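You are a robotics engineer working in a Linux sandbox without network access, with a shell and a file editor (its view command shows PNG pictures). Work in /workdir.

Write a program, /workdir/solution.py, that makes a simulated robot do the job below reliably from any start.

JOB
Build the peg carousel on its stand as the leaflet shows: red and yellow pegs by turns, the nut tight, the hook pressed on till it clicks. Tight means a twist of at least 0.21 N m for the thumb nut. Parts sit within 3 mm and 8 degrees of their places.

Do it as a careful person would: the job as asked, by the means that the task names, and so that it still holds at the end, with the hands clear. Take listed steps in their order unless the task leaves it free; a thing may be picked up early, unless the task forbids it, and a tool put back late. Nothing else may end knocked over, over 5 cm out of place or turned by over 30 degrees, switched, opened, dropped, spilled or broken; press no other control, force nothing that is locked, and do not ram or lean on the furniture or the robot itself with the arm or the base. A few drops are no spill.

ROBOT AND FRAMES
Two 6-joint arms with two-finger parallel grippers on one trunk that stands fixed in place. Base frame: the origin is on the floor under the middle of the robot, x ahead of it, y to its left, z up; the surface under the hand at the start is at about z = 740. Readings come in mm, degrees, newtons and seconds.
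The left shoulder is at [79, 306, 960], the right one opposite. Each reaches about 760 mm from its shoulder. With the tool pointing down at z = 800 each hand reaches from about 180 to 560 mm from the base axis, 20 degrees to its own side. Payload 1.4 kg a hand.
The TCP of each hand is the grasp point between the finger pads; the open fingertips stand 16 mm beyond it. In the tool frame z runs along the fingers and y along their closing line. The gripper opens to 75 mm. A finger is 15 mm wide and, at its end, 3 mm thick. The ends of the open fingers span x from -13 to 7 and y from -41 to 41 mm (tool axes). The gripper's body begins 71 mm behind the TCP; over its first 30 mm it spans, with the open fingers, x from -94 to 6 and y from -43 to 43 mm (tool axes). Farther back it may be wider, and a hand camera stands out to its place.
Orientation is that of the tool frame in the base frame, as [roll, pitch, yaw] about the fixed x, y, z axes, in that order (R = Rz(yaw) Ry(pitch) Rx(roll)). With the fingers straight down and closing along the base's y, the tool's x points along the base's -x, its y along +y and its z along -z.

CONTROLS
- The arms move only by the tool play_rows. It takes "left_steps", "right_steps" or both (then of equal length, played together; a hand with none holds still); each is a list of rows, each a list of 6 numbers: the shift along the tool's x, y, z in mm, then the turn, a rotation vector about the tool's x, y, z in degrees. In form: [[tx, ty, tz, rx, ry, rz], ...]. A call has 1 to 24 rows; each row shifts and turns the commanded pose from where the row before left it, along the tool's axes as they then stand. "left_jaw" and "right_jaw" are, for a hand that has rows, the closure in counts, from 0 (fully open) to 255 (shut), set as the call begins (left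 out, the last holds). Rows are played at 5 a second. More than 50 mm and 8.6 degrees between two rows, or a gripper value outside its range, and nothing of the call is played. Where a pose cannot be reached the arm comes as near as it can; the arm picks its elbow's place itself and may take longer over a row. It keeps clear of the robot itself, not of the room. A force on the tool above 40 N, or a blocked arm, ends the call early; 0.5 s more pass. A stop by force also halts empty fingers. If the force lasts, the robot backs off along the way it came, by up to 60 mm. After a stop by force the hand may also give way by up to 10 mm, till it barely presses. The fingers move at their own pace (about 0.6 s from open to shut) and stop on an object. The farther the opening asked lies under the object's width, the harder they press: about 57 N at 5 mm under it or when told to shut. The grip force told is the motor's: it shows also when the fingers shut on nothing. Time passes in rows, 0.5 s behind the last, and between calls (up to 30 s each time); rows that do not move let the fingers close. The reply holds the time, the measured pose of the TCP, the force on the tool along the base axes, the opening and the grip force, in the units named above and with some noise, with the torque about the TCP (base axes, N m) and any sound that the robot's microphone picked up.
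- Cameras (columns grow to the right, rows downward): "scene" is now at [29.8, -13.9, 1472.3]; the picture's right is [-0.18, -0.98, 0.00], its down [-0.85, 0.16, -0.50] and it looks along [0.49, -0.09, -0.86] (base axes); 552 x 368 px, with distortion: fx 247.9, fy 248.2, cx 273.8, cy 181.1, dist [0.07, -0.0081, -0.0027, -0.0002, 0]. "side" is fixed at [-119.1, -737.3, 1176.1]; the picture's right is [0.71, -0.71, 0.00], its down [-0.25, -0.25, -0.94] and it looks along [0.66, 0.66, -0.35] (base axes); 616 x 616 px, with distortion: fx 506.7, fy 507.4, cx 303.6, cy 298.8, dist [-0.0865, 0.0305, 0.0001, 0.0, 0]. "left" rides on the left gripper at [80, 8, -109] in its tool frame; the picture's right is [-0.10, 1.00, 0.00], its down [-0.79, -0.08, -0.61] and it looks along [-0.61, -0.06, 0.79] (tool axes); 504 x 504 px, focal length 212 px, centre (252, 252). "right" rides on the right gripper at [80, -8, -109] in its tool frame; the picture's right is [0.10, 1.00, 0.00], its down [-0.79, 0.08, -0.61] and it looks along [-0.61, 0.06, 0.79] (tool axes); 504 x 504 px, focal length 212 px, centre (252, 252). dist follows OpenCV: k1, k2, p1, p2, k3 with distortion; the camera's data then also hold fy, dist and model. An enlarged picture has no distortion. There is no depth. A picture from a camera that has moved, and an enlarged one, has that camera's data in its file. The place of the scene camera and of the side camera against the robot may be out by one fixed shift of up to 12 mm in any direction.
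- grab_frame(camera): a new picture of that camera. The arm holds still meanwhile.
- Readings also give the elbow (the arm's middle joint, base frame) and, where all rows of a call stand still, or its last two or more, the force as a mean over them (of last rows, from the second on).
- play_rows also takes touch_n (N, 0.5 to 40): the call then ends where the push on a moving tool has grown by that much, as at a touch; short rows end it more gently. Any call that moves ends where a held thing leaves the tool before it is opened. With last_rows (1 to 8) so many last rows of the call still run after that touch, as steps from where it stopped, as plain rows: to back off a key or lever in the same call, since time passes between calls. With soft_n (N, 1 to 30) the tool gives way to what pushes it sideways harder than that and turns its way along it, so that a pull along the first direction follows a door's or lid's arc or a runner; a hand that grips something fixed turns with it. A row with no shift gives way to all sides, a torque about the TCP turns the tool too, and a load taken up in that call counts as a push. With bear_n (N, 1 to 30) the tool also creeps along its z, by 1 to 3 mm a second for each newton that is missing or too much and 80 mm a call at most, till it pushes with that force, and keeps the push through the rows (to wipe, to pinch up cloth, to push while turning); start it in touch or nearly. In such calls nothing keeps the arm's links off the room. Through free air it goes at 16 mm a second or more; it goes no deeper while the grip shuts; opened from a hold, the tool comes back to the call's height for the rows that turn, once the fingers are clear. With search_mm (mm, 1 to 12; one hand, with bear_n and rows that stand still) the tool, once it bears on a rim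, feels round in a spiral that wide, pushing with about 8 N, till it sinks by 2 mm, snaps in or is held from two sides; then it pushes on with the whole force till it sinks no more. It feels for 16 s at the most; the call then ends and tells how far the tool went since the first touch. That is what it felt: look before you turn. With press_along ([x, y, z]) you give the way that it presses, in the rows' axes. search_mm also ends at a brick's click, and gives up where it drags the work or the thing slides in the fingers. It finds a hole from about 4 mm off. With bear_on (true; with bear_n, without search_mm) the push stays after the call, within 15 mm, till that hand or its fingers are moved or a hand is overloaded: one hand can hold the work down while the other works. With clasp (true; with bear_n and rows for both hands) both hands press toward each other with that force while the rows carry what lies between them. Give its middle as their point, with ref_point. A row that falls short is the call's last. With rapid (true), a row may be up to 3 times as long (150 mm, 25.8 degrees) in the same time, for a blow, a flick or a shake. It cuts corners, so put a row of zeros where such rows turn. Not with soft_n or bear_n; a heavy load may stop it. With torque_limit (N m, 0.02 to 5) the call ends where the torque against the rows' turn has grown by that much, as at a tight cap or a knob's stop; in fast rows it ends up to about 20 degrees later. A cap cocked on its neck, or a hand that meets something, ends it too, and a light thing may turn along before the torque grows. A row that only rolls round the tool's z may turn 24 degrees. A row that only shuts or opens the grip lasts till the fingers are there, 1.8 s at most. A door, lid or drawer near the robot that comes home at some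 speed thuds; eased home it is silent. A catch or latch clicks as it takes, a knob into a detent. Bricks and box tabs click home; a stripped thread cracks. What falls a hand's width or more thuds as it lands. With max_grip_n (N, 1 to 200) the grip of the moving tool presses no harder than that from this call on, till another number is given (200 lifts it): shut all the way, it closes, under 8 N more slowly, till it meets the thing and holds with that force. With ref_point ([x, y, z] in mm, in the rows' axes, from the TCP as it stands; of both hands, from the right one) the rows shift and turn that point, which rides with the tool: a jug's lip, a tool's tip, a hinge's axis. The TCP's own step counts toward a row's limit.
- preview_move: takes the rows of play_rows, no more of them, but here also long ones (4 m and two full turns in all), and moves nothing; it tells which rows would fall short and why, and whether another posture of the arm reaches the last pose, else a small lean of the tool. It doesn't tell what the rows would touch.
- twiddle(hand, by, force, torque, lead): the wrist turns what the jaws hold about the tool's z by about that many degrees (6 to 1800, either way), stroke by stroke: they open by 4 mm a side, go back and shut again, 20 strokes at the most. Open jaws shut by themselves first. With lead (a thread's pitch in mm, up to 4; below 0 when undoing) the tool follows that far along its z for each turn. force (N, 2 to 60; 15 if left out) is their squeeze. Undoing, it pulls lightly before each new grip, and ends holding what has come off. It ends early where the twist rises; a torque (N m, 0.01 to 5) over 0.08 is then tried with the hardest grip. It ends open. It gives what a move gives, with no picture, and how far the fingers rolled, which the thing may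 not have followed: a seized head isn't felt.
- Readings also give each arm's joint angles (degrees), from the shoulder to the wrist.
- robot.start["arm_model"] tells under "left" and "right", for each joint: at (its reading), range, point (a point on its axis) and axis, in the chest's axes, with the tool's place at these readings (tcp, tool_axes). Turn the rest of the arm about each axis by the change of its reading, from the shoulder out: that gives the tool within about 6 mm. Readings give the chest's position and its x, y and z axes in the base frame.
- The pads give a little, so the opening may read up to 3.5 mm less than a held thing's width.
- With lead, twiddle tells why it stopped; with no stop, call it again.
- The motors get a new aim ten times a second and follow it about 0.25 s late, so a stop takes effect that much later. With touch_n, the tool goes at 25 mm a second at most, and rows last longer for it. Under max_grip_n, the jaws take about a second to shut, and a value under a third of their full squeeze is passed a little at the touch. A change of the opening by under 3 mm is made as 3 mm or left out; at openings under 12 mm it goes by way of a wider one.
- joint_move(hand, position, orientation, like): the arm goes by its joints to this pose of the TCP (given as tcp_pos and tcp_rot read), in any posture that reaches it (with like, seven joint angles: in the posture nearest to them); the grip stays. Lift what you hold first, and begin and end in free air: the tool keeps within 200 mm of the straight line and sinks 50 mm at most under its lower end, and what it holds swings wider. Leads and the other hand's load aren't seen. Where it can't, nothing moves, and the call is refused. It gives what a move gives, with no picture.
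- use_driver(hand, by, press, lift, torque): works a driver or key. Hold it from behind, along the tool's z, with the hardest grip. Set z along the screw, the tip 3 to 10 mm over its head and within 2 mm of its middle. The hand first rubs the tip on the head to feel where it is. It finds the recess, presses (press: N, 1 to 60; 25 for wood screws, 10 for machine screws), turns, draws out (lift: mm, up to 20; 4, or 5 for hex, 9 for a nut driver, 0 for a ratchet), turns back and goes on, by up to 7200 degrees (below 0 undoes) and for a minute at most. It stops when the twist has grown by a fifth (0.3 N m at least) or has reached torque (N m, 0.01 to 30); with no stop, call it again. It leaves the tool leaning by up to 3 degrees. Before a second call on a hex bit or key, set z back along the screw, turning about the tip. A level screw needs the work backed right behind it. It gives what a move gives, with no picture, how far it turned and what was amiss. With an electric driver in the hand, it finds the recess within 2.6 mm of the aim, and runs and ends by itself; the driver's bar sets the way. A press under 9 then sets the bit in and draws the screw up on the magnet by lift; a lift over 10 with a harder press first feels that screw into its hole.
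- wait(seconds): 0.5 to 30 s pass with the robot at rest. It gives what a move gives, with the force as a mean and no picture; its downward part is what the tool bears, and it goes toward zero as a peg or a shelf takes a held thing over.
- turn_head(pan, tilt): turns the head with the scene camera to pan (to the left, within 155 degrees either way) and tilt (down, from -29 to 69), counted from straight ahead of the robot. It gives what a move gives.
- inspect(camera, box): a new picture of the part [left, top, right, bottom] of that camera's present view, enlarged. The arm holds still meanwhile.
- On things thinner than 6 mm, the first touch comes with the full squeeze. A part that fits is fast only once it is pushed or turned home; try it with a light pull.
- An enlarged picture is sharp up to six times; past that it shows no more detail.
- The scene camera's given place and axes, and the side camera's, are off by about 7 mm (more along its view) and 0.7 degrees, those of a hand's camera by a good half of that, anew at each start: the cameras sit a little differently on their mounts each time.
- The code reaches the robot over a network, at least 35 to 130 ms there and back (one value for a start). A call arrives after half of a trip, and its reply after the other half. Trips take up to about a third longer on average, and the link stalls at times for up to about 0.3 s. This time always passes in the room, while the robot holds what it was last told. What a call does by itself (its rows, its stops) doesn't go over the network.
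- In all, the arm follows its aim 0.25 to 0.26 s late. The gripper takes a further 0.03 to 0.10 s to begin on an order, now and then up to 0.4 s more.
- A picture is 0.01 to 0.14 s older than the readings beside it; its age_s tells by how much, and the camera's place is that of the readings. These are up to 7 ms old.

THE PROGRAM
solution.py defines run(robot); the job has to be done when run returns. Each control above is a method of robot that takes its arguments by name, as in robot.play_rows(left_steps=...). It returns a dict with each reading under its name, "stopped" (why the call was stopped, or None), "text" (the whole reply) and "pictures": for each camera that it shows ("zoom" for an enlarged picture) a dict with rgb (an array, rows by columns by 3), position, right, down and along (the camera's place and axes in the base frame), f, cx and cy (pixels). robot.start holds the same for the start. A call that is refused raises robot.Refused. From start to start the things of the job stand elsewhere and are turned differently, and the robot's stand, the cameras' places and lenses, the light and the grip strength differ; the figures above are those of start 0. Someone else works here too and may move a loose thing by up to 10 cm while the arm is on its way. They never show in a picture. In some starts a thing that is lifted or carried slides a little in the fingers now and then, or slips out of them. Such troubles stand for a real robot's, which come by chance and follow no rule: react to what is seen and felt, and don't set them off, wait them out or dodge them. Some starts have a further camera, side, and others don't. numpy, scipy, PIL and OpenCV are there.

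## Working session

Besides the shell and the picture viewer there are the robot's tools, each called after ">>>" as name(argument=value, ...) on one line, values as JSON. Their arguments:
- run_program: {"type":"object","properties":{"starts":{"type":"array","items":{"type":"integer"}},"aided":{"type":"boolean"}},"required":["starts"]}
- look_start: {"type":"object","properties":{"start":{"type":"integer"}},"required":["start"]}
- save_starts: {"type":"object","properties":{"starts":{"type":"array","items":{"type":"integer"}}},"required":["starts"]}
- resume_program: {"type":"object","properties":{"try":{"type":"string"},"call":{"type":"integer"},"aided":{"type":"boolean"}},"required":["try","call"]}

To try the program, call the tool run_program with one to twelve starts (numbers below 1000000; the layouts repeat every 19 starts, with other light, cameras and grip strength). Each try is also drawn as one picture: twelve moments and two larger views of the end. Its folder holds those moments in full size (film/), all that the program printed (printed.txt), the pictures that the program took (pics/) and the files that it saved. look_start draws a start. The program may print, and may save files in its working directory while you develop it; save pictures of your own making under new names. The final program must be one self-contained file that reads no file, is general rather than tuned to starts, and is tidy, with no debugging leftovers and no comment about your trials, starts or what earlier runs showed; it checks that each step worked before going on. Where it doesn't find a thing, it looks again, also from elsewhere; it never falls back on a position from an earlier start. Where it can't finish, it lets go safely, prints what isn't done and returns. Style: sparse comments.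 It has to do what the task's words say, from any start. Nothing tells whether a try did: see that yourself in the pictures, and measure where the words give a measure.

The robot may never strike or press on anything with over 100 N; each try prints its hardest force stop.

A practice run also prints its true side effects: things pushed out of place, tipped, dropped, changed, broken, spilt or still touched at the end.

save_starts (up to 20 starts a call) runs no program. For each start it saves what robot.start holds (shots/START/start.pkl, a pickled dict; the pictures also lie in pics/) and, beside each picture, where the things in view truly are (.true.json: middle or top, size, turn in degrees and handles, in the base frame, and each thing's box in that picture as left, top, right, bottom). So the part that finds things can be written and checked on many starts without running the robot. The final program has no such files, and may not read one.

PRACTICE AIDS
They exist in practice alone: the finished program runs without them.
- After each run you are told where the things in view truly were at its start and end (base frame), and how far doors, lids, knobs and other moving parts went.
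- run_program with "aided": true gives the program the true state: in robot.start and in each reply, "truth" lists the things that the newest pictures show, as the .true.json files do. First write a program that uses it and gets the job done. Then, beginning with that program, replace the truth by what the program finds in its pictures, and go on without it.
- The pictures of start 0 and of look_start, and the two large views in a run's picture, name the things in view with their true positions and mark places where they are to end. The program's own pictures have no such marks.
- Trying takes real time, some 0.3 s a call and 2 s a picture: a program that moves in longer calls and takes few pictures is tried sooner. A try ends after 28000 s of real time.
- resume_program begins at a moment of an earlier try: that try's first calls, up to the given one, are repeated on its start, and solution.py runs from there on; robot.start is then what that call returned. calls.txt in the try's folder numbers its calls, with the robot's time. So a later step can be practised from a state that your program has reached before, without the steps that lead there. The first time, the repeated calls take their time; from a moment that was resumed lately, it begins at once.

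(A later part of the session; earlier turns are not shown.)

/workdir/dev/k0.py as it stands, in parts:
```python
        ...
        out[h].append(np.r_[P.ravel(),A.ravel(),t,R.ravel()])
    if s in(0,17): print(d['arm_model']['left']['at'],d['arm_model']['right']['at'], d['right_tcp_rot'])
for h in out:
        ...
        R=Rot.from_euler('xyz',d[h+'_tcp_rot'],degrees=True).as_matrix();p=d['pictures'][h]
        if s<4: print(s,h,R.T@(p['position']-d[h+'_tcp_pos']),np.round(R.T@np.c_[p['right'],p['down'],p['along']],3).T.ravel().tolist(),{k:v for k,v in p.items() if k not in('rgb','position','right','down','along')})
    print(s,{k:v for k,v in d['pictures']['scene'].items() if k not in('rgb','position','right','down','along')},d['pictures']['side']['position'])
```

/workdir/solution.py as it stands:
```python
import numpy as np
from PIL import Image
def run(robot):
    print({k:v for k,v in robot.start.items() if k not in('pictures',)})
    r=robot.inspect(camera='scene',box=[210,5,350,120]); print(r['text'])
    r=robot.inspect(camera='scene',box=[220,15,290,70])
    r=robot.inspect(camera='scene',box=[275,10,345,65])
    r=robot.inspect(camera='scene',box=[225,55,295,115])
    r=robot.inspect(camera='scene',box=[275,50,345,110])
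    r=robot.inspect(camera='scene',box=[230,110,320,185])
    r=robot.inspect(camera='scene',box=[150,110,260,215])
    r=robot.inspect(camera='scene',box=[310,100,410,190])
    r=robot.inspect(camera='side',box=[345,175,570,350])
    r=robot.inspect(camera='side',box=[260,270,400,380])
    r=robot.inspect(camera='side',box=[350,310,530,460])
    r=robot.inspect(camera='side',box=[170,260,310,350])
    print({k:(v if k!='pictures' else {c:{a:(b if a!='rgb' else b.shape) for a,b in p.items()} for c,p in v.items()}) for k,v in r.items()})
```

```bash
cd /workdir; mkdir -p src; cat > src/a_math.py <<'E'
import time

import cv2
import numpy as np
from scipy.optimize import least_squares
from scipy.spatial.transform import Rotation

HANDS = ('left', 'right')
OTHER = {'left': 'right', 'right': 'left'}
EX, EY, EZ = np.eye(3)


# ---------------------------------------------------------------- rigid motions

def rot(axis, deg):
    """Rotation matrix (or a stack of them) about a unit axis."""
    return Rotation.from_rotvec(np.multiply.outer(np.radians(deg), axis)).as_matrix()


def pose(R=None, p=(0, 0, 0)):
    R = np.eye(3) if R is None else np.asarray(R)
    p = np.asarray(p, float)
    T = np.zeros(np.broadcast_shapes(R.shape[:-2], p.shape[:-1]) + (4, 4))
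    T[..., :3, :3], T[..., :3, 3], T[..., 3, 3] = R, p, 1
    return T


def inv(T):
    R = np.swapaxes(T[..., :3, :3], -1, -2)
    return pose(R, -(R @ T[..., :3, 3:])[..., 0])


def apply(T, P):
    P = np.asarray(P, float)
    if P.ndim == 1:
        return T[..., :3, :3] @ P + T[..., :3, 3]
    return P @ np.swapaxes(T[..., :3, :3], -1, -2) + T[..., None, :3, 3]


def shifted(T, d):
    T = T.copy()
    T[..., :3, 3] += d
    return T


def turned(T, R, about):
    """T turned by R about a point, both given in the outer frame."""
    about = np.asarray(about, float)
    return pose(R, about - R @ about) @ T


def from_vec(v):
    v = np.asarray(v, float)
    return pose(Rotation.from_rotvec(np.radians(v[..., 3:])).as_matrix(), v[..., :3])


def to_vec(T):
    return np.concatenate([T[..., :3, 3], np.degrees(Rotation.from_matrix(T[..., :3, :3]).as_rotvec())], -1)


def gap(A, B):
    """Distance (mm) and angle (degrees) between two poses."""
    v = to_vec(inv(A) @ B)
    return np.linalg.norm(v[:3]), np.linalg.norm(v[3:])


def blend(A, B, s):
    v = to_vec(inv(A) @ B)
    return A @ from_vec(np.multiply.outer(s, v))


def unit(v):
    v = np.asarray(v, float)
    return v / np.maximum(np.linalg.norm(v, axis=-1, keepdims=True), 1e-12)


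def angle(a, b):
    return np.degrees(np.arccos(np.clip(np.sum(unit(a) * unit(b), -1), -1, 1)))


def swing(a, b):
    """The smallest rotation that takes direction a to direction b."""
    axis = np.cross(a, b)
    if np.linalg.norm(axis) < 1e-9:
        axis = np.cross(a, EX if abs(a[0]) < 0.9 else EY)
    return rot(unit(axis), angle(a, b))


def wrap(deg):
    return (np.asarray(deg) + 180) % 360 - 180


# ---------------------------------------------------------------- arm kinematics
# Joints: base turn, shoulder, elbow, wrist pitch, wrist swing (0 = straight), roll.

SHOULDER_OUT, UPPER_ARM, FOREARM, FOREARM_BEND, WRIST = 20.0, 264.0, 252.24, 13.76, 74.0
TOOL_OFFSET = np.array([44.0, 0.0, 166.3])
ARM_BASE = {'left': np.array([60.0, 300.0, 960.0]), 'right': np.array([60.0, -300.0, 960.0])}
LOW = {'left': np.array([-173, -88, 17.0, -88, -88, -118]), 'right': np.array([-148, -88, 17.0, -88, -88, -118])}
HIGH = {'left': np.array([148, 118, 175.0, 88, 88, 118]), 'right': np.array([173, 118, 175.0, 88, 88, 118])}


def arm_chain(hand, q):
    """Tool pose and the points shoulder, elbow, wrist pitch, wrist centre."""
    q = np.asarray(q, float)
    R1 = rot(EZ, q[..., 0])
    shoulder = ARM_BASE[hand] + R1 @ (SHOULDER_OUT * EX)
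    elbow = shoulder + R1 @ rot(EY, q[..., 1]) @ (UPPER_ARM * EZ)
    pitch = elbow + R1 @ rot(EY, q[..., 1] + q[..., 2] - FOREARM_BEND) @ (FOREARM * EZ)
    R4 = R1 @ rot(EY, q[..., 1] + q[..., 2] + q[..., 3])
    wrist = pitch + R4 @ (WRIST * EZ)
    R = R4 @ rot(EX, q[..., 4]) @ rot(EZ, q[..., 5])
    return pose(R, wrist + R @ TOOL_OFFSET), np.stack([shoulder, elbow, pitch, wrist], -2)


def fk(hand, q):
    return arm_chain(hand, q)[0]


def ik(hand, T):
    """Joint angles (elbow up) and the margin in degrees to the nearest limit; below 0 is out of reach."""
    R = T[..., :3, :3]
    w = T[..., :3, 3] - R @ TOOL_OFFSET - ARM_BASE[hand]
    q0 = np.degrees(np.arctan2(w[..., 1], w[..., 0]))
    M = rot(EZ, -q0) @ R
    q4 = np.degrees(np.arcsin(np.clip(-M[..., 1, 2], -1, 1)))
    q5 = np.degrees(np.arctan2(M[..., 1, 0], M[..., 1, 1]))
    total = np.arctan2(M[..., 0, 2], M[..., 2, 2])
    r = np.hypot(w[..., 0], w[..., 1]) - SHOULDER_OUT - WRIST * np.sin(total)
    z = w[..., 2] - WRIST * np.cos(total)
    d = np.hypot(r, z)
    bend = np.arccos(np.clip((d * d - UPPER_ARM ** 2 - FOREARM ** 2) / (2 * UPPER_ARM * FOREARM), -1, 1))
    q1 = np.degrees(np.arctan2(r, z) - np.arctan2(FOREARM * np.sin(bend), UPPER_ARM + FOREARM * np.cos(bend)))
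    q2 = np.degrees(bend) + FOREARM_BEND
    q = np.stack([q0, q1, q2, wrap(np.degrees(total) - q1 - q2), q4, q5], -1)
    margin = np.minimum(q - LOW[hand], HIGH[hand] - q).min(-1)
    return q, np.where(d > UPPER_ARM + FOREARM, np.minimum(margin, UPPER_ARM + FOREARM - d - 3), margin)


def read_pose(reply, hand):
    return pose(Rotation.from_euler('xyz', reply[hand + '_tcp_rot'], degrees=True).as_matrix(),
                reply[hand + '_tcp_pos'])


def read_joints(reply, hand):
    a = np.array(reply[hand + '_joint angles'], float)
    s = -1 if hand == 'left' else 1
    return np.array([s * a[0], a[1], a[3], a[4], s * (a[5] - 90), s * a[6]])


def joints_told(hand, q):
    s = -1 if hand == 'left' else 1
    return [float(v) for v in (s * q[0], q[1], 0, q[2], q[3], 90 + s * q[4], s * q[5])]
E
cat > dev/t1.py <<'E'
exec(open('/workdir/src/a_math.py').read())
import pickle
np.set_printoptions(precision=2,suppress=True,linewidth=160)
for s in range(6):
    d=pickle.load(open(f'/workdir/shots/{s}/start.pkl','rb'))
    for h in HANDS:
        T=read_pose(d,h);q=read_joints(d,h)
        print(gap(T,fk(h,q)),ik(h,T)[0]-q)
E
python3 dev/t1.py
cat > dev/exp1.py <<'E'
import pickle
def run(robot):
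    log=[]
    def call(name,**k):
        t=time.time()
        try: r=getattr(robot,name)(**k)
        except robot.Refused as e:
            print('REFUSED',name,e);return None
        log.append((name,k,{a:b for a,b in r.items() if a!='pictures'},list(r.get('pictures',{})),time.time()-t))
        return r
    np.set_printoptions(precision=2,suppress=True,linewidth=160)
    h='right'
    def show(r,tag,want=None):
        if r is None: return
        T=read_pose(r,h)
        print(tag,r['time_s'],r[h+'_tcp_pos'],r[h+'_tcp_rot'],'F',r[h+'_contact_force'],r[h+'_moment'],read_joints(r,h),r['stopped'],list(r['pictures']),'%.2f'%log[-1][-1], '' if want is None else ik(h,T)[0]-ik(h,want)[0])
    r=call('play_rows',right_steps=[[0]*6]); print(r['text']); show(r,'zero')
    r=call('play_rows',right_steps=[[0]*6]); show(r,'zero')
    for i in range(8):
        r=call('play_rows',right_steps=[[0,1,0,0,0,0]]); show(r,'y+1')
    for i in range(10):
        r=call('play_rows',right_steps=[[0,-1,0,0,0,0]]); show(r,'y-1')
    for i in range(8):
        r=call('play_rows',right_steps=[[0,0,2,0,0,0]]); show(r,'z+2')
    for i in range(10):
        r=call('play_rows',right_steps=[[0,0,-2,0,0,0]]); show(r,'z-2')
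    r=call('wait',seconds=1);show(r,'wait');print(r['text'])
    for p,e in (([450,-200,950],[180,0,180]),([550,-100,950],[180,30,180]),([600,-100,950],[180,45,180]),([300,-300,950],[180,0,130])):
        r=call('joint_move',hand=h,position=p,orientation=e)
        W=pose(Rotation.from_euler('xyz',e,degrees=True).as_matrix(),p)
        print(ik(h,W))
        show(r,'jm',W)
        if r: print(r['text'][:300])
        r=call('play_rows',right_steps=[[0]*6]); show(r,'zero',W)
        r=call('wait',seconds=1);show(r,'wait',W)
    r=call('grab_frame',camera='right');print(r['text'],log[-1][-1])
    r=call('inspect',camera='right',box=[150,150,350,350]);print(r['text'],log[-1][-1],r['pictures']['zoom']['rgb'].shape)
    r=call('preview_move',right_steps=[[-400,0,0,0,0,0]]);print(r['text'])
    r=call('turn_head',pan=0,tilt=55);print(r['text'],list(r['pictures']))
    pickle.dump(log,open('log.pkl','wb'))
E
cat src/a_math.py dev/exp1.py > solution.py
```

```text
(np.float64(0.23183499699166546), np.float64(0.07168858591544176)) [ 0.   -0.01 -0.01 -0.   -0.07  0.01]
(np.float64(0.2148400176772361), np.float64(0.03523615785755256)) [ 0.   -0.01 -0.04  0.02  0.02  0.  ]
(np.float64(0.10267619362940579), np.float64(0.003775674000216177)) [-0.02  0.   -0.01  0.01  0.   -0.02]
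(np.float64(0.272569839196287), np.float64(0.07707079059966193)) [-0.1   0.04 -0.02  0.02 -0.06 -0.1 ]
(np.float64(0.3979557675544449), np.float64(0.1366664674730049)) [0.06 0.01 0.05 0.03 0.1  0.06]
(np.float64(0.37439540817905964), np.float64(0.13532561537138862)) [-0.11 -0.09  0.08 -0.02 -0.09 -0.01]
(np.float64(0.394765878047964), np.float64(0.021503018237021953)) [-0.05 -0.   -0.06  0.04  0.01 -0.05]
(np.float64(0.10954433628191708), np.float64(0.060521759519295656)) [ 0.   -0.04  0.03 -0.04  0.03 -0.01]
(np.float64(0.2381675789047443), np.float64(0.007527489102224249)) [-0.01  0.05 -0.04 -0.01 -0.   -0.01]
(np.float64(0.400055523589493), np.float64(0.116274522872071)) [ 0.07  0.   -0.04 -0.02 -0.02 -0.03]
(np.float64(0.3375115177561765), np.float64(0.14899534682429627)) [ 0.03 -0.07  0.03 -0.06 -0.06 -0.06]
(np.float64(0.20506472602060893), np.float64(0.04541788872892988)) [-0.01  0.    0.04  0.   -0.01 -0.01]
```

>>> run_program(starts=[0])

```text
start 0: the program ran to its end; ended at 45 s after 55 calls; force stops 0; side effects: none; picture: runs/003_start0/film.png
truly, at the start (base frame, mm): carousel arm middle [470.0, 165.0, 755.0], turned 10.0 degrees; carousel arm middle [483.0, 28.0, 755.0], turned -145.0 degrees; carousel arm middle [469.0, 256.0, 755.0], turned -5.0 degrees; carousel arm middle [563.0, 166.0, 763.0], turned -90.0 degrees; carousel arm middle [645.0, 45.0, 755.0], turned 10.0 degrees; carousel arm middle [703.0, 194.0, 759.0], turned 171.0 degrees; hub cover middle [656.0, -406.0, 757.0], turned 117.0 degrees; red hanging peg middle [484.0, -290.0, 786.0], turned 47.0 degrees; red hanging peg middle [505.0, -370.0, 787.0], turned -90.0 degrees; red hanging peg middle [538.0, -471.0, 781.0], turned 113.0 degrees;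 yellow hanging peg middle [435.0, -320.0, 787.0], turned -90.0 degrees; yellow hanging peg middle [415.0, -414.0, 786.0], turned -43.0 degrees; yellow hanging peg middle [433.0, -481.0, 781.0], turned -95.0 degrees; thumb nut middle [618.0, -190.0, 754.0], turned 139.0 degrees; swivel hook middle [580.0, -300.0, 789.0], turned -90.0 degrees; carousel hub middle [560.0, -100.0, 828.0], turned -90.0 degrees
truly, at the end (base frame, mm): carousel arm middle [470.0, 165.0, 755.0], turned 10.0 degrees; carousel arm middle [483.0, 28.0, 755.0], turned -145.0 degrees; carousel arm middle [469.0, 256.0, 755.0], turned -5.0 degrees; carousel arm middle [563.0, 166.0, 763.0], turned -90.0 degrees; carousel arm middle [645.0, 45.0, 755.0], turned 10.0 degrees; carousel arm middle [703.0, 194.0, 759.0], turned 171.0 degrees; hub cover middle [656.0, -406.0, 757.0], turned 117.0 degrees; red hanging peg middle [484.0, -290.0, 786.0], turned 47.0 degrees; red hanging peg middle [505.0, -370.0, 787.0], turned -90.0 degrees; red hanging peg middle [538.0, -471.0, 781.0], turned 113.0 degrees; yellow hanging peg middle [435.0, -320.0, 787.0], turned -90.0 degrees; yellow hanging peg middle [415.0, -414.0, 786.0], turned -43.0 degrees; yellow hanging peg middle [433.0, -481.0, 781.0], turned -95.0 degrees; thumb nut middle [618.0, -190.0, 754.0], turned 139.0 degrees; swivel hook middle [580.0, -300.0, 789.0], turned -90.0 degrees; carousel hub middle [560.0, -100.0, 828.0], turned -90.0 degrees
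tcp_rot: [178.9, -0.4, -179.5]
left_contact_force: [-0.3, -0.9, 0.6]
left_moment: [-0.03, 0.0, 0.01]
left_width: 75.0
left_gripper_force: 0.1
left_joint angles: [-16.7, 7.5, 0.0, 88.3, 84.3, 91.1, -16.2]
left_elbow: [112.1, 316.1, 1222.1]
right_
zero 38.5 [597.8, -96.7, 939.0] [-180.0, 43.5, -179.8] F [5.4, 2.2, -0.5] [0.06, 0.05, -0.01] [24.  42.3 63.6 33.1 16.2 17.8] None [] 0.63 [ 0.24  1.26 -0.44  0.68 -0.43  0.45]
wait 40.0 [597.8, -96.8, 939.1] [180.0, 43.6, -179.8] F [3.3, 2.1, 0.5] [0.03, 0.04, 0.0] [24.  42.3 63.6 33.1 16.2 17.7] None [] 0.85 [ 0.24  1.16 -0.23  0.47 -0.4   0.42]
(array([ -7.16,   0.09, 111.35,  68.56,  -0.  ,  42.84]), array(19.44))
jm 41.3 [302.5, -301.1, 949.1] [-179.6, 0.1, 130.6] F [4.9, -1.0, 0.9] [-0.05, -0.01, 0.05] [ -7.    1.  110.6  68.6   0.4  42.4] None [] 0.82 [ 0.13  0.84 -0.66  0.01  0.36 -0.47]
time_s: 41.3
left_tcp_pos: [306.3, 389.9, 1016.5]
left_tcp_rot: [178.9, -0.4, -179.5]
left_contact_force: [0.8, 1.2, -1.0]
left_moment: [-0.02, 0.0, -0.01]
left_width: 75.0
left_gripper_force: 0.0
left_joint angles: [-16.7, 7.5, 0.0, 88.3, 84.3, 91.1, -16.2]
left_elbow: [112.1, 316.1, 1222.1]
right_
zero 42.1 [301.8, -301.2, 948.3] [-179.4, 0.0, 130.6] F [3.9, -1.2, 1.0] [-0.07, 0.01, 0.03] [ -7.    1.  110.9  68.6   0.4  42.4] None [] 0.48 [ 0.14  0.91 -0.52  0.02  0.44 -0.46]
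wait 43.6 [301.7, -301.2, 948.3] [-179.4, 0.0, 130.6] F [2.7, -0.1, 0.6] [-0.02, 0.02, 0.06] [ -7.    1.  110.9  68.6   0.4  42.4] None [] 0.89 [ 0.14  0.88 -0.5   0.02  0.44 -0.46]
taken 0.696340799331665
2.52 times; it has an f, cx and cy of its own 0.43895387649536133 (504, 504, 3)
right hand would fall short: row 1 (row 1: joint 4 at its end (1 is at the shoulder); short by 170.0 mm and 0.0 degrees; no clear posture reaches the last pose from here)
time_s: 44.9
left_tcp_pos: [306.3, 390.1, 1016.5]
left_tcp_rot: [178.9, -0.4, -179.5]
left_contact_force: [0.1, -1.3, -0.7]
left_moment: [0.01, -0.02, 0.01]
left_width: 75.0
left_gripper_force: 0.1
left_joint angles: [-16.7, 7.5, 0.0, 88.3, 84.3, 91.1, -16.2]
left_elbow: [112.1, 316.1, 1222.1]
right_tcp_pos: [301.6, -301.2, 948.3]
right_tcp_rot: [-179.4, 0.0, 130.6]
right_contact_force: [3.3, 0.4, -0.2]
right_moment: [-0.08, 0.02, 0.04]
right_width: 75.0
right_gripper_force: 0.1
right_joint angles: [-7.1, 0.9, 0.0, 110.9, 68.6, 90.4, 42.4]
right_elbow: [84.0, -303.0, 1224.1]
chest position: [0.0, 0.1, 960.1]
chest axes: [[1.0, 0.0, 0.0], [0.0, 1.0, 0.0], [0.0, 0.0, 1.0]]
head pan, tilt: [0.0, 55.0] []
```

```bash
cd /workdir; d=$(ls -d runs/* | tail -1); ls $d; cat $d/printed.txt
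```

```text
calls.txt
film
film.png
log.pkl
pics
printed.txt
solution.py
time_s: 0.8
left_tcp_pos: [306.0, 390.4, 1016.8]
left_tcp_rot: [178.9, -0.4, -179.4]
left_contact_force: [-1.1, 0.1, 0.0]
left_mean force: [-0.37, -0.15, -0.04]
left_moment: [0.01, -0.02, 0.0]
left_width: 75.0
left_gripper_force: 0.0
left_joint angles: [-16.7, 7.5, 0.0, 88.3, 84.3, 91.1, -16.2]
left_elbow: [112.1, 316.1, 1222.1]
right_tcp_pos: [333.7, -282.4, 1015.7]
right_tcp_rot: [179.4, 0.4, -180.0]
right_contact_force: [-0.4, -0.8, -0.5]
right_mean force: [-0.01, 0.11, -0.02]
right_moment: [-0.03, -0.03, -0.02]
right_width: 75.0
right_gripper_force: 0.0
right_joint angles: [2.8, 10.2, 0.0, 85.3, 84.1, 89.4, 2.8]
right_elbow: [126.8, -296.9, 1219.9]
right joints allow a turn about the tool's z of: [120.0, -120.0]
chest position: [0.0, 0.1, 960.1]
chest axes: [[1.0, 0.0, 0.0], [0.0, 1.0, 0.0], [0.0, 0.0, 1.0]]
head pan, tilt: [-10.4, 59.8]
zero 0.8 [333.7, -282.4, 1015.7] [179.4, 0.4, -180.0] F [-0.4, -0.8, -0.5] [-0.03, -0.03, -0.02] [ 2.8 10.2 85.3 84.1 -0.6  2.8] None [] 0.49 
zero 1.5 [333.7, -282.4, 1015.7] [179.4, 0.4, -180.0] F [-0.7, -0.1, 0.2] [-0.02, -0.01, 0.0] [ 2.8 10.2 85.3 84.1 -0.6  2.8] None [] 0.44 
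y+1 2.3 [333.4, -281.9, 1015.6] [179.4, 0.5, -179.9] F [3.5, -1.5, 2.2] [0.0, 0.0, 0.04] [ 3.  10.1 85.3 84.1 -0.6  2.8] None [] 0.44 
y+1 3.0 [333.4, -282.0, 1015.6] [179.4, 0.4, -179.9] F [1.1, -0.4, 1.2] [0.0, -0.01, 0.03] [ 2.9 10.2 85.3 84.1 -0.6  2.8] None [] 0.44 
y+1 3.8 [333.3, -281.4, 1015.6] [179.4, 0.4, -179.8] F [0.0, -0.7, -0.3] [0.01, 0.0, 0.04] [ 3.  10.2 85.3 84.1 -0.6  2.9] None [] 0.43 
y+1 4.5 [333.4, -279.9, 1015.4] [179.3, 0.4, -179.8] F [0.9, -1.6, 0.8] [0.01, -0.03, 0.04] [ 3.3 10.2 85.3 84.1 -0.6  3.1] None [] 0.43 
y+1 5.3 [333.4, -279.4, 1015.4] [179.3, 0.4, -179.8] F [0.6, -1.3, -0.1] [-0.04, -0.02, 0.0] [ 3.4 10.2 85.3 84.1 -0.6  3.2] None [] 0.43 
y+1 6.0 [333.3, -278.0, 1015.7] [179.3, 0.4, -179.7] F [-1.0, -0.6, -1.5] [-0.01, 0.0, 0.04] [ 3.6 10.2 85.3 84.1 -0.6  3.4] None [] 0.65 
y+1 6.8 [333.4, -276.9, 1015.7] [179.3, 0.4, -179.7] F [0.1, -1.5, -0.3] [0.0, -0.04, 0.03] [ 3.8 10.2 85.3 84.1 -0.6  3.6] None [] 0.44 
y+1 7.6 [333.2, -275.5, 1015.7] [179.3, 0.4, -179.7] F [0.7, 0.0, 0.3] [-0.01, -0.01, 0.08] [ 4.1 10.2 85.3 84.1 -0.6  3.8] None [] 0.44 
y-1 8.3 [333.1, -275.9, 1015.7] [179.3, 0.4, -179.7] F [-1.9, -0.7, -1.8] [0.03, -0.05, 0.0] [ 4.1 10.2 85.3 84.1 -0.6  3.8] None [] 0.43 
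y-1 9.1 [332.9, -276.1, 1015.7] [179.3, 0.4, -179.8] F [-1.7, -0.6, -1.6] [0.03, -0.04, -0.02] [ 4.  10.2 85.3 84.1 -0.6  3.8] None [] 0.43 
y-1 9.8 [333.2, -276.8, 1015.6] [179.3, 0.4, -179.9] F [-0.9, -0.6, -0.3] [0.0, -0.01, 0.0] [ 3.9 10.2 85.3 84.1 -0.6  3.8] None [] 0.44 
y-1 10.6 [333.0, -277.2, 1015.7] [179.3, 0.4, -180.0] F [-1.8, 0.3, -1.2] [0.03, -0.05, -0.01] [ 3.8 10.2 85.3 84.1 -0.6  3.8] None [] 0.43 
y-1 11.3 [333.4, -277.2, 1015.6] [179.3, 0.4, -180.0] F [0.0, -0.2, -1.0] [0.03, -0.04, -0.04] [ 3.8 10.2 85.3 84.1 -0.6  3.8] None [] 0.61 
y-1 12.1 [333.3, -278.7, 1015.5] [179.3, 0.4, 179.9] F [-2.6, 0.4, -1.4] [-0.02, 0.01, -0.02] [ 3.5 10.2 85.3 84.1 -0.6  3.6] None [] 0.43 
y-1 12.8 [333.4, -279.1, 1015.6] [179.3, 0.4, 179.9] F [-0.3, 0.9, 0.1] [-0.04, 0.01, 0.01] [ 3.4 10.2 85.3 84.1 -0.6  3.5] None [] 0.43 
y-1 13.6 [333.7, -280.9, 1015.7] [179.4, 0.4, 179.9] F [0.5, 1.1, -0.3] [0.0, 0.0, -0.02] [ 3.1 10.2 85.3 84.1 -0.6  3.2] None [] 0.43 
y-1 14.3 [333.5, -282.1, 1015.7] [179.4, 0.4, 179.9] F [0.7, 0.1, 0.4] [0.01, 0.0, -0.01] [ 2.9 10.2 85.3 84.1 -0.6  3. ] None [] 0.43 
y-1 15.1 [333.6, -283.1, 1015.8] [179.4, 0.4, 179.9] F [-1.6, 0.5, -0.2] [0.0, -0.02, -0.05] [ 2.7 10.2 85.3 84.1 -0.6  2.8] None [] 0.45 
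z+2 15.9 [333.7, -282.9, 1015.6] [179.4, 0.5, 179.9] F [1.4, 1.0, 2.0] [-0.02, 0.04, -0.05] [ 2.7 10.2 85.3 84.  -0.6  2.9] None [] 0.45 
z+2 16.6 [332.4, -283.0, 1012.0] [179.4, 0.0, 179.9] F [2.1, 1.5, 2.2] [0.0, 0.1, -0.06] [ 2.7 10.2 86.3 83.6 -0.6  2.8] None [] 0.66 
z+2 17.4 [332.7, -282.9, 1009.6] [179.4, 0.0, 179.9] F [2.5, 1.0, 1.5] [-0.04, 0.02, -0.06] [ 2.7 10.1 86.8 83.1 -0.6  2.9] None [] 0.44 
z+2 18.1 [332.8, -283.7, 1008.2] [179.4, 0.0, 179.9] F [2.4, 0.6, 1.6] [0.02, 0.06, -0.02] [ 2.6 10.1 87.1 82.8 -0.6  2.7] None [] 0.44 
z+2 18.9 [333.0, -283.7, 1006.1] [179.4, 0.0, 179.9] F [1.9, 1.2, 1.3] [0.0, 0.06, -0.01] [ 2.6 10.1 87.6 82.3 -0.6  2.7] None [] 0.44 
z+2 19.6 [333.1, -283.5, 1004.0] [179.4, 0.0, 179.9] F [2.4, 1.1, 1.4] [0.0, 0.05, -0.02] [ 2.6 10.1 88.1 81.8 -0.6  2.7] None [] 0.44 
z+2 20.4 [332.9, -283.6, 1001.5] [179.4, -0.1, 179.9] F [3.9, -0.1, 2.2] [-0.01, 0.08, -0.02] [ 2.6 10.1 88.7 81.3 -0.6  2.7] None [] 0.43 
z+2 21.1 [333.1, -283.6, 1000.1] [179.4, -0.1, 179.9] F [2.6, 1.3, 0.9] [-0.02, 0.07, -0.02] [ 2.6 10.1 89.  80.9 -0.6  2.7] None [] 0.43 
z-2 21.9 [333.0, -283.3, 1000.2] [179.4, -0.1, 179.9] F [1.7, 0.5, 0.2] [0.0, 0.04, -0.04] [ 2.7 10.1 89.  80.9 -0.6  2.8] None [] 0.61 
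z-2 22.6 [332.8, -283.4, 1000.3] [179.4, -0.1, 179.9] F [-0.7, 0.6, -1.2] [0.01, 0.01, -0.04] [ 2.7 10.1 89.  81.  -0.6  2.8] None [] 0.46 
z-2 23.4 [333.4, -283.4, 1002.0] [179.4, 0.0, 179.9] F [-2.6, -0.3, -3.3] [0.0, -0.03, -0.01] [ 2.7 10.1 88.6 81.3 -0.6  2.8] None [] 0.46 
z-2 24.1 [333.9, -283.2, 1003.9] [179.4, 0.2, 180.0] F [-2.2, -0.2, -2.0] [0.0, -0.07, 0.01] [ 2.7 10.1 88.  81.7 -0.6  2.8] None [] 0.45 
z-2 24.9 [333.6, -282.9, 1004.4] [179.4, 0.1, 180.0] F [-3.3, -0.5, -3.5] [0.0, -0.11, 0.0] [ 2.8 10.1 87.9 81.8 -0.6  2.8] None [] 0.45 
z-2 25.6 [333.6, -283.5, 1007.3] [179.4, 0.2, 179.9] F [-1.2, 0.3, -2.6] [-0.03, -0.08, -0.02] [ 2.6 10.1 87.3 82.3 -0.6  2.7] None [] 0.45 
z-2 26.4 [333.9, -283.4, 1010.3] [179.4, 0.4, 179.9] F [-2.2, -0.4, -2.5] [0.02, -0.06, -0.04] [ 2.7 10.1 86.6 82.9 -0.6  2.7] None [] 0.44 
z-2 27.2 [334.0, -283.5, 1012.7] [179.4, 0.4, 179.9] F [-2.7, -0.1, -2.3] [0.01, -0.07, -0.03] [ 2.6 10.1 86.  83.4 -0.6  2.7] None [] 0.63 
z-2 27.9 [333.8, -283.6, 1014.5] [179.4, 0.4, 179.9] F [-2.2, 0.1, -1.7] [0.02, -0.06, -0.05] [ 2.6 10.2 85.6 83.8 -0.6  2.7] None [] 0.47 
z-2 28.7 [333.8, -283.6, 1017.4] [179.4, 0.5, 179.9] F [-0.3, 1.2, -1.2] [0.01, -0.04, -0.04] [ 2.6 10.1 84.9 84.4 -0.6  2.7] None [] 0.47 
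wait 30.2 [333.9, -283.6, 1017.4] [179.4, 0.5, 179.9] F [-1.7, 0.9, -1.7] [0.0, -0.06, -0.04] [ 2.6 10.1 84.9 84.5 -0.6  2.7] None [] 0.87 
time_s: 30.2
left_tcp_pos: [306.0, 390.3, 1016.8]
left_tcp_rot: [178.9, -0.4, -179.5]
left_contact_force: [-0.7, 0.3, 0.3]
left_mean force: [-0.1, -0.13, -0.02]
left_moment: [0.01, 0.01, 0.01]
left_width: 75.0
left_gripper_force: 0.1
left_joint angles: [-16.7, 7.5, 0.0, 88.3, 84.3, 91.1, -16.2]
left_elbow: [112.1, 316.1, 1222.1]
right_tcp_pos: [333.9, -283.6, 1017.4]
right_tcp_rot: [179.4, 0.5, 179.9]
right_contact_force: [-1.7, 0.9, -1.7]
right_mean force: [-1.87, 0.04, -1.73]
right_moment: [0.0, -0.06, -0.04]
right_width: 75.0
right_gripper_force: 0.1
right_joint angles: [2.6, 10.1, 0.0, 84.9, 84.5, 89.4, 2.7]
right_elbow: [126.0, -297.1, 1220.0]
chest position: [0.0, 0.1, 960.1]
chest axes: [[1.0, 0.0, 0.0], [0.0, 1.0, 0.0], [0.0, 0.0, 1.0]]
head pan, tilt: [-10.4, 59.8]
(array([12.98, 41.6 , 54.67, 83.73, -0.  , 12.98]), array(4.27))
jm 31.3 [447.0, -201.2, 951.9] [179.4, -0.1, -179.7] F [-7.0, -2.3, -2.0] [0.03, 0.03, 0.08] [12.7 40.7 55.8 83.5 -0.6 12.4] None [] 0.72 [-0.26 -0.99  1.26 -0.3  -0.61 -0.56]
time_s: 31.3
left_tcp_pos: [306.0, 390.4, 1016.8]
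left_tcp_rot: [178.9, -0.4, -179.4]
left_contact_force: [-1.3, -0.2, 0.0]
left_moment: [0.0, 0.0, -0.02]
left_width: 75.0
left_gripper_force: 0.1
left_joint angles: [-16.7, 7.5, 0.0, 88.3, 84.3, 91.1, -16.2]
left_elbow: [112.1, 316.1, 1222.1]
right_t
zero 32.1 [447.3, -201.0, 951.9] [179.4, -0.1, -179.7] F [-4.6, -0.7, -1.1] [0.02, 0.04, 0.04] [12.8 40.7 55.8 83.4 -0.6 12.4] None [] 0.45 [-0.25 -0.88  1.07 -0.23 -0.61 -0.55]
wait 33.6 [447.3, -200.9, 951.9] [179.4, -0.1, -179.7] F [-4.4, -1.6, -1.2] [0.04, 0.0, 0.04] [12.8 40.7 55.8 83.5 -0.6 12.4] None [] 1.11 [-0.23 -0.87  1.06 -0.22 -0.61 -0.53]
(array([24.2 , 43.9 , 52.74, 55.59, 11.83, 21.27]), array(32.41))
jm 34.5 [546.6, -99.7, 951.9] [179.9, 29.5, -179.4] F [-9.5, -5.7, -4.0] [0.03, -0.03, 0.11] [24.2 43.5 52.9 56.2 11.2 20.8] None [] 0.59 [ 0.05 -0.43  0.17  0.6  -0.53 -0.41]
time_s: 34.5
left_tcp_pos: [305.9, 390.7, 1016.6]
left_tcp_rot: [178.9, -0.4, -179.4]
left_contact_force: [1.1, -0.7, -0.6]
left_moment: [-0.01, -0.02, -0.01]
left_width: 75.0
left_gripper_force: 0.1
left_joint angles: [-16.8, 7.5, 0.0, 88.3, 84.3, 91.1, -16.2]
left_elbow: [112.1, 316.1, 1222.1]
rig
zero 35.3 [547.7, -100.3, 953.0] [179.9, 29.8, -179.5] F [-3.9, -0.9, -1.4] [0.04, 0.02, 0.04] [24.2 43.5 52.7 56.1 11.4 20.8] None [] 0.44 [-0.02 -0.51  0.15  0.42 -0.41 -0.44]
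wait 36.8 [547.7, -100.3, 953.0] [179.9, 29.8, -179.5] F [-4.1, -1.6, -1.8] [0.01, 0.02, 0.07] [24.2 43.5 52.7 56.1 11.4 20.8] None [] 0.87 [-0.02 -0.51  0.15  0.42 -0.41 -0.44]
(array([23.8 , 41.1 , 63.95, 32.5 , 16.58, 17.32]), array(46.95))
jm 37.7 [597.6, -96.9, 938.9] [-180.0, 43.5, -179.8] F [10.5, 6.0, 1.6] [-0.01, 0.11, -0.05] [24.  42.3 63.6 33.1 16.1 17.7] None [] 0.56 [ 0.23  1.19 -0.29  0.6  -0.44  0.44]
time_s: 37.7
left_tcp_pos: [306.1, 390.2, 1016.6]
left_tcp_rot: [178.9, -0.4, -179.5]
left_contact_force: [-0.3, -0.9, 0.6]
left_moment: [-0.03, 0.0, 0.01]
left_width: 75.0
left_gripper_force: 0.1
left_joint angles: [-16.7, 7.5, 0.0, 88.3, 84.3, 91.1, -16.2]
left_elbow: [112.1, 316.1, 1222.1]
right_
zero 38.5 [597.8, -96.7, 939.0] [-180.0, 43.5, -179.8] F [5.4, 2.2, -0.5] [0.06, 0.05, -0.01] [24.  42.3 63.6 33.1 16.2 17.8] None [] 0.63 [ 0.24  1.26 -0.44  0.68 -0.43  0.45]
wait 40.0 [597.8, -96.8, 939.1] [180.0, 43.6, -179.8] F [3.3, 2.1, 0.5] [0.03, 0.04, 0.0] [24.  42.3 63.6 33.1 16.2 17.7] None [] 0.85 [ 0.24  1.16 -0.23  0.47 -0.4   0.42]
(array([ -7.16,   0.09, 111.35,  68.56,  -0.  ,  42.84]), array(19.44))
jm 41.3 [302.5, -301.1, 949.1] [-179.6, 0.1, 130.6] F [4.9, -1.0, 0.9] [-0.05, -0.01, 0.05] [ -7.    1.  110.6  68.6   0.4  42.4] None [] 0.82 [ 0.13  0.84 -0.66  0.01  0.36 -0.47]
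time_s: 41.3
left_tcp_pos: [306.3, 389.9, 1016.5]
left_tcp_rot: [178.9, -0.4, -179.5]
left_contact_force: [0.8, 1.2, -1.0]
left_moment: [-0.02, 0.0, -0.01]
left_width: 75.0
left_gripper_force: 0.0
left_joint angles: [-16.7, 7.5, 0.0, 88.3, 84.3, 91.1, -16.2]
left_elbow: [112.1, 316.1, 1222.1]
right_
zero 42.1 [301.8, -301.2, 948.3] [-179.4, 0.0, 130.6] F [3.9, -1.2, 1.0] [-0.07, 0.01, 0.03] [ -7.    1.  110.9  68.6   0.4  42.4] None [] 0.48 [ 0.14  0.91 -0.52  0.02  0.44 -0.46]
wait 43.6 [301.7, -301.2, 948.3] [-179.4, 0.0, 130.6] F [2.7, -0.1, 0.6] [-0.02, 0.02, 0.06] [ -7.    1.  110.9  68.6   0.4  42.4] None [] 0.89 [ 0.14  0.88 -0.5   0.02  0.44 -0.46]
taken 0.696340799331665
2.52 times; it has an f, cx and cy of its own 0.43895387649536133 (504, 504, 3)
right hand would fall short: row 1 (row 1: joint 4 at its end (1 is at the shoulder); short by 170.0 mm and 0.0 degrees; no clear posture reaches the last pose from here)
time_s: 44.9
left_tcp_pos: [306.3, 390.1, 1016.5]
left_tcp_rot: [178.9, -0.4, -179.5]
left_contact_force: [0.1, -1.3, -0.7]
left_moment: [0.01, -0.02, 0.01]
left_width: 75.0
left_gripper_force: 0.1
left_joint angles: [-16.7, 7.5, 0.0, 88.3, 84.3, 91.1, -16.2]
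left_elbow: [112.1, 316.1, 1222.1]
right_tcp_pos: [301.6, -301.2, 948.3]
right_tcp_rot: [-179.4, 0.0, 130.6]
right_contact_force: [3.3, 0.4, -0.2]
right_moment: [-0.08, 0.02, 0.04]
right_width: 75.0
right_gripper_force: 0.1
right_joint angles: [-7.1, 0.9, 0.0, 110.9, 68.6, 90.4, 42.4]
right_elbow: [84.0, -303.0, 1224.1]
chest position: [0.0, 0.1, 960.1]
chest axes: [[1.0, 0.0, 0.0], [0.0, 1.0, 0.0], [0.0, 0.0, 1.0]]
head pan, tilt: [0.0, 55.0] []
```

```bash
cd /workdir; cat > dev/xp.py <<'E'
import pickle
np.set_printoptions(precision=2,suppress=True,linewidth=160)
class X:
    def __init__(s,robot):
        s.r=robot;s.log=[('start',{},robot.start)];s.last=robot.start;s.f=open('out.txt','w')
    def p(s,*a): print(*a,file=s.f,flush=True)
    def call(s,name,**k):
        try: r=getattr(s.r,name)(**k)
        except s.r.Refused as e:
            s.p('REFUSED',name,k,e);return None
        s.log.append((name,k,r))
        if 'left_tcp_pos' in r: s.last=r
        return r
    def go(s,h,T):
        q,m=ik(h,T)
        if m<0: s.p('unreachable',h,T[:3,3],q,m);return None
        return s.call('joint_move',hand=h,position=T[:3,3].tolist(),orientation=Rotation.from_matrix(T[:3,:3]).as_euler('xyz',degrees=True).tolist(),like=joints_told(h,q))
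    def jaw(s,h,c):
        return s.call('play_rows',**{h+'_steps':[[0]*6]*3,h+'_jaw':c})
    def zoom(s,cam,P,half,ref=None):
        if cam in HANDS:
            T=read_pose(s.last,cam);y=1 if cam=='left' else -1
            c=apply(T,[80,8*y,-109]);M=T[:3,:3]@np.array([[-.097*y,.995,0],[-.787,-.077*y,-.612],[-.61,-.06*y,.79]]).T;f=211.9;cx=cy=252;W=H=504
        else:
            p=ref or s.r.start['pictures'][cam];c=p['position'];M=np.c_[p['right'],p['down'],p['along']];f=p['f'];cx=p['cx'];cy=p['cy'];H,W=p['rgb'].shape[:2]
        v=M.T@(np.array(P)-c);u=f*v[0]/v[2]+cx;w=f*v[1]/v[2]+cy;r=half*f/v[2]
        box=[int(max(0,u-r)),int(max(0,w-r*H/W)),int(min(W,u+r)),int(min(H,w+r*H/W))]
        return s.call('inspect',camera=cam,box=box)
    def done(s): pickle.dump(s.log,open('log.pkl','wb'))
DOWN=np.diag([-1.,1,-1])
def tool(az,tilt,roll=0): return rot(EZ,az)@rot(EY,-tilt)@DOWN@rot(EZ,roll)
E
cat > dev/exp2.py <<'E'
def run(robot):
    x=X(robot)
    x.call('wait',seconds=0.5)
    for h in HANDS:
        for c in (0,128,200,255):
            x.jaw(h,c); x.p(h,c,x.last[h+'_width'],x.last[h+'_gripper_force'])
            x.call('grab_frame',camera=h)
            if c in(0,255): x.call('inspect',camera=h,box=[150,170,370,390])
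        x.jaw(h,0)
    G=np.array([300,-170,1000.])
    x.go('left',pose(tool(-90,30),[300,130,990]))
    for roll in (-60,0,45,90,130):
        for jaw in (0,255):
            x.go('right',pose(tool(0,8,roll-40),G)); x.jaw('right',jaw); x.call('wait',seconds=.5)
            x.p(len(x.log),roll,jaw)
            x.zoom('left',G+[0,0,75],135); x.zoom('side',G+[0,0,75],135)
    x.done()
E
cat src/a_math.py dev/xp.py dev/exp2.py > solution.py
```

```text
(no output)
```

>>> run_program(starts=[1])

```text
start 1: the program ran to its end; ended at 55 s after 74 calls; force stops 0; side effects: none; picture: runs/004_start1/film.png
truly, at the start (base frame, mm): carousel arm middle [375.0, 166.0, 763.0], turned -90.0 degrees; carousel arm middle [507.0, 264.0, 755.0], turned 80.0 degrees; carousel arm middle [428.0, 28.0, 755.0], turned 158.0 degrees; carousel arm middle [604.0, 33.0, 755.0], turned 108.0 degrees; carousel arm middle [559.0, 166.0, 763.0], turned -90.0 degrees; carousel arm middle [633.0, 169.0, 762.0], turned -120.0 degrees; hub cover middle [653.0, -416.0, 757.0], turned 12.0 degrees; red hanging peg middle [480.0, -263.0, 781.0], turned -1.0 degrees; red hanging peg middle [505.0, -351.0, 781.0], turned 27.0 degrees; red hanging peg middle [514.0, -432.0, 781.0], turned -89.0 degrees; yellow hanging peg middle [439.0, -238.0, 781.0], turned 43.0 degrees; yellow hanging peg middle [360.0, -375.0, 781.0], turned -81.0 degrees; yellow hanging peg middle [358.0, -413.0, 781.0], turned -159.0 degrees; thumb nut middle [588.0, -279.0, 754.0], turned -133.0 degrees; swivel hook middle [569.0, -199.0, 756.0], turned -168.0 degrees; carousel hub middle [510.0, -100.0, 828.0], turned -90.0 degrees
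truly, at the end (base frame, mm): carousel arm middle [375.0, 166.0, 763.0], turned -90.0 degrees; carousel arm middle [507.0, 264.0, 755.0], turned 80.0 degrees; carousel arm middle [428.0, 28.0, 755.0], turned 158.0 degrees; carousel arm middle [604.0, 33.0, 755.0], turned 108.0 degrees; carousel arm middle [559.0, 166.0, 763.0], turned -90.0 degrees; carousel arm middle [633.0, 169.0, 762.0], turned -120.0 degrees; hub cover middle [653.0, -416.0, 757.0], turned 12.0 degrees; red hanging peg middle [480.0, -263.0, 781.0], turned -1.0 degrees; red hanging peg middle [505.0, -351.0, 781.0], turned 27.0 degrees; red hanging peg middle [514.0, -432.0, 781.0], turned -89.0 degrees; yellow hanging peg middle [439.0, -238.0, 781.0], turned 43.0 degrees; yellow hanging peg middle [360.0, -375.0, 781.0], turned -81.0 degrees; yellow hanging peg middle [358.0, -413.0, 781.0], turned -159.0 degrees; thumb nut middle [588.0, -279.0, 754.0], turned -133.0 degrees; swivel hook middle [569.0, -199.0, 756.0], turned -168.0 degrees; carousel hub middle [510.0, -100.0, 828.0], turned -90.0 degrees
```

```bash
cd /workdir; d=$(ls -d runs/* | tail -1); cat $d/out.txt; ls $d/pics/*.png | wc -l; cat > dev/mont.py <<'E'
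import sys,cv2,numpy as np
def mont(ims,cols,out,size=None,labels=None):
    if size: ims=[cv2.resize(i,(int(i.shape[1]*size/max(i.shape[:2])),int(i.shape[0]*size/max(i.shape[:2]))),interpolation=cv2.INTER_AREA if size<max(i.shape[:2]) else cv2.INTER_CUBIC) for i in ims]
    h=max(i.shape[0] for i in ims);w=max(i.shape[1] for i in ims);rows=-(-len(ims)//cols)
    W=np.zeros((rows*h,cols*w,3),np.uint8)
    for k,i in enumerate(ims):
        W[k//cols*h:k//cols*h+i.shape[0],k%cols*w:k%cols*w+i.shape[1]]=i
        if labels: cv2.putText(W,str(labels[k]),(k%cols*w+3,k//cols*h+14),0,.5,(0,255,255),1)
    cv2.imwrite(out,W)
if __name__=='__main__':
    import glob
    d=sys.argv[1];cols=int(sys.argv[2]);size=int(sys.argv[3])
    fs=[sorted(glob.glob(f'{d}/pics/{int(n):03d}_*.png'))[0] for n in sys.argv[4:]]
    mont([cv2.imread(f) for f in fs],cols,'/workdir/pics/m.png',size or None,[f.split('/')[-1][:-4] for f in fs])
E
ls $d/pics/*.png | xargs -n1 basename | tr '\n' ' '
```

```text
left 0 75.0 0.1
left 128 37.0 0.1
left 200 15.9 0.0
left 255 0.0 41.1
right 0 75.0 0.0
right 128 37.0 0.1
right 200 15.9 0.0
right 255 0.0 40.8
28 -60 0
33 -60 255
38 0 0
43 0 255
48 45 0
53 45 255
58 90 0
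63 90 255
68 130 0
73 130 255
36
000_left.png 000_right.png 000_scene.png 000_side.png 003_left.png 004_zoom.png 006_left.png 009_left.png 011_left.png 012_zoom.png 015_right.png 016_zoom.png 019_right.png 021_right.png 023_right.png 024_zoom.png 031_zoom.png 032_zoom.png 037_zoom.png 038_zoom.png 043_zoom.png 044_zoom.png 048_zoom.png 049_zoom.png 054_zoom.png 055_zoom.png 059_zoom.png 060_zoom.png 065_zoom.png 066_zoom.png 071_zoom.png 072_zoom.png 077_zoom.png 078_zoom.png 082_zoom.png 083_zoom.png 
```

```bash
cd /workdir; d=$(ls -d runs/* | tail -1); python3 dev/mont.py $d 4 0 15 16 23 24 3 4 9 12; cp pics/m.png pics/m1.png;  python3 dev/mont.py $d 4 480 31 43 54 65 77 37 59 82 32 44 55 78
```

```text
(no output)
```

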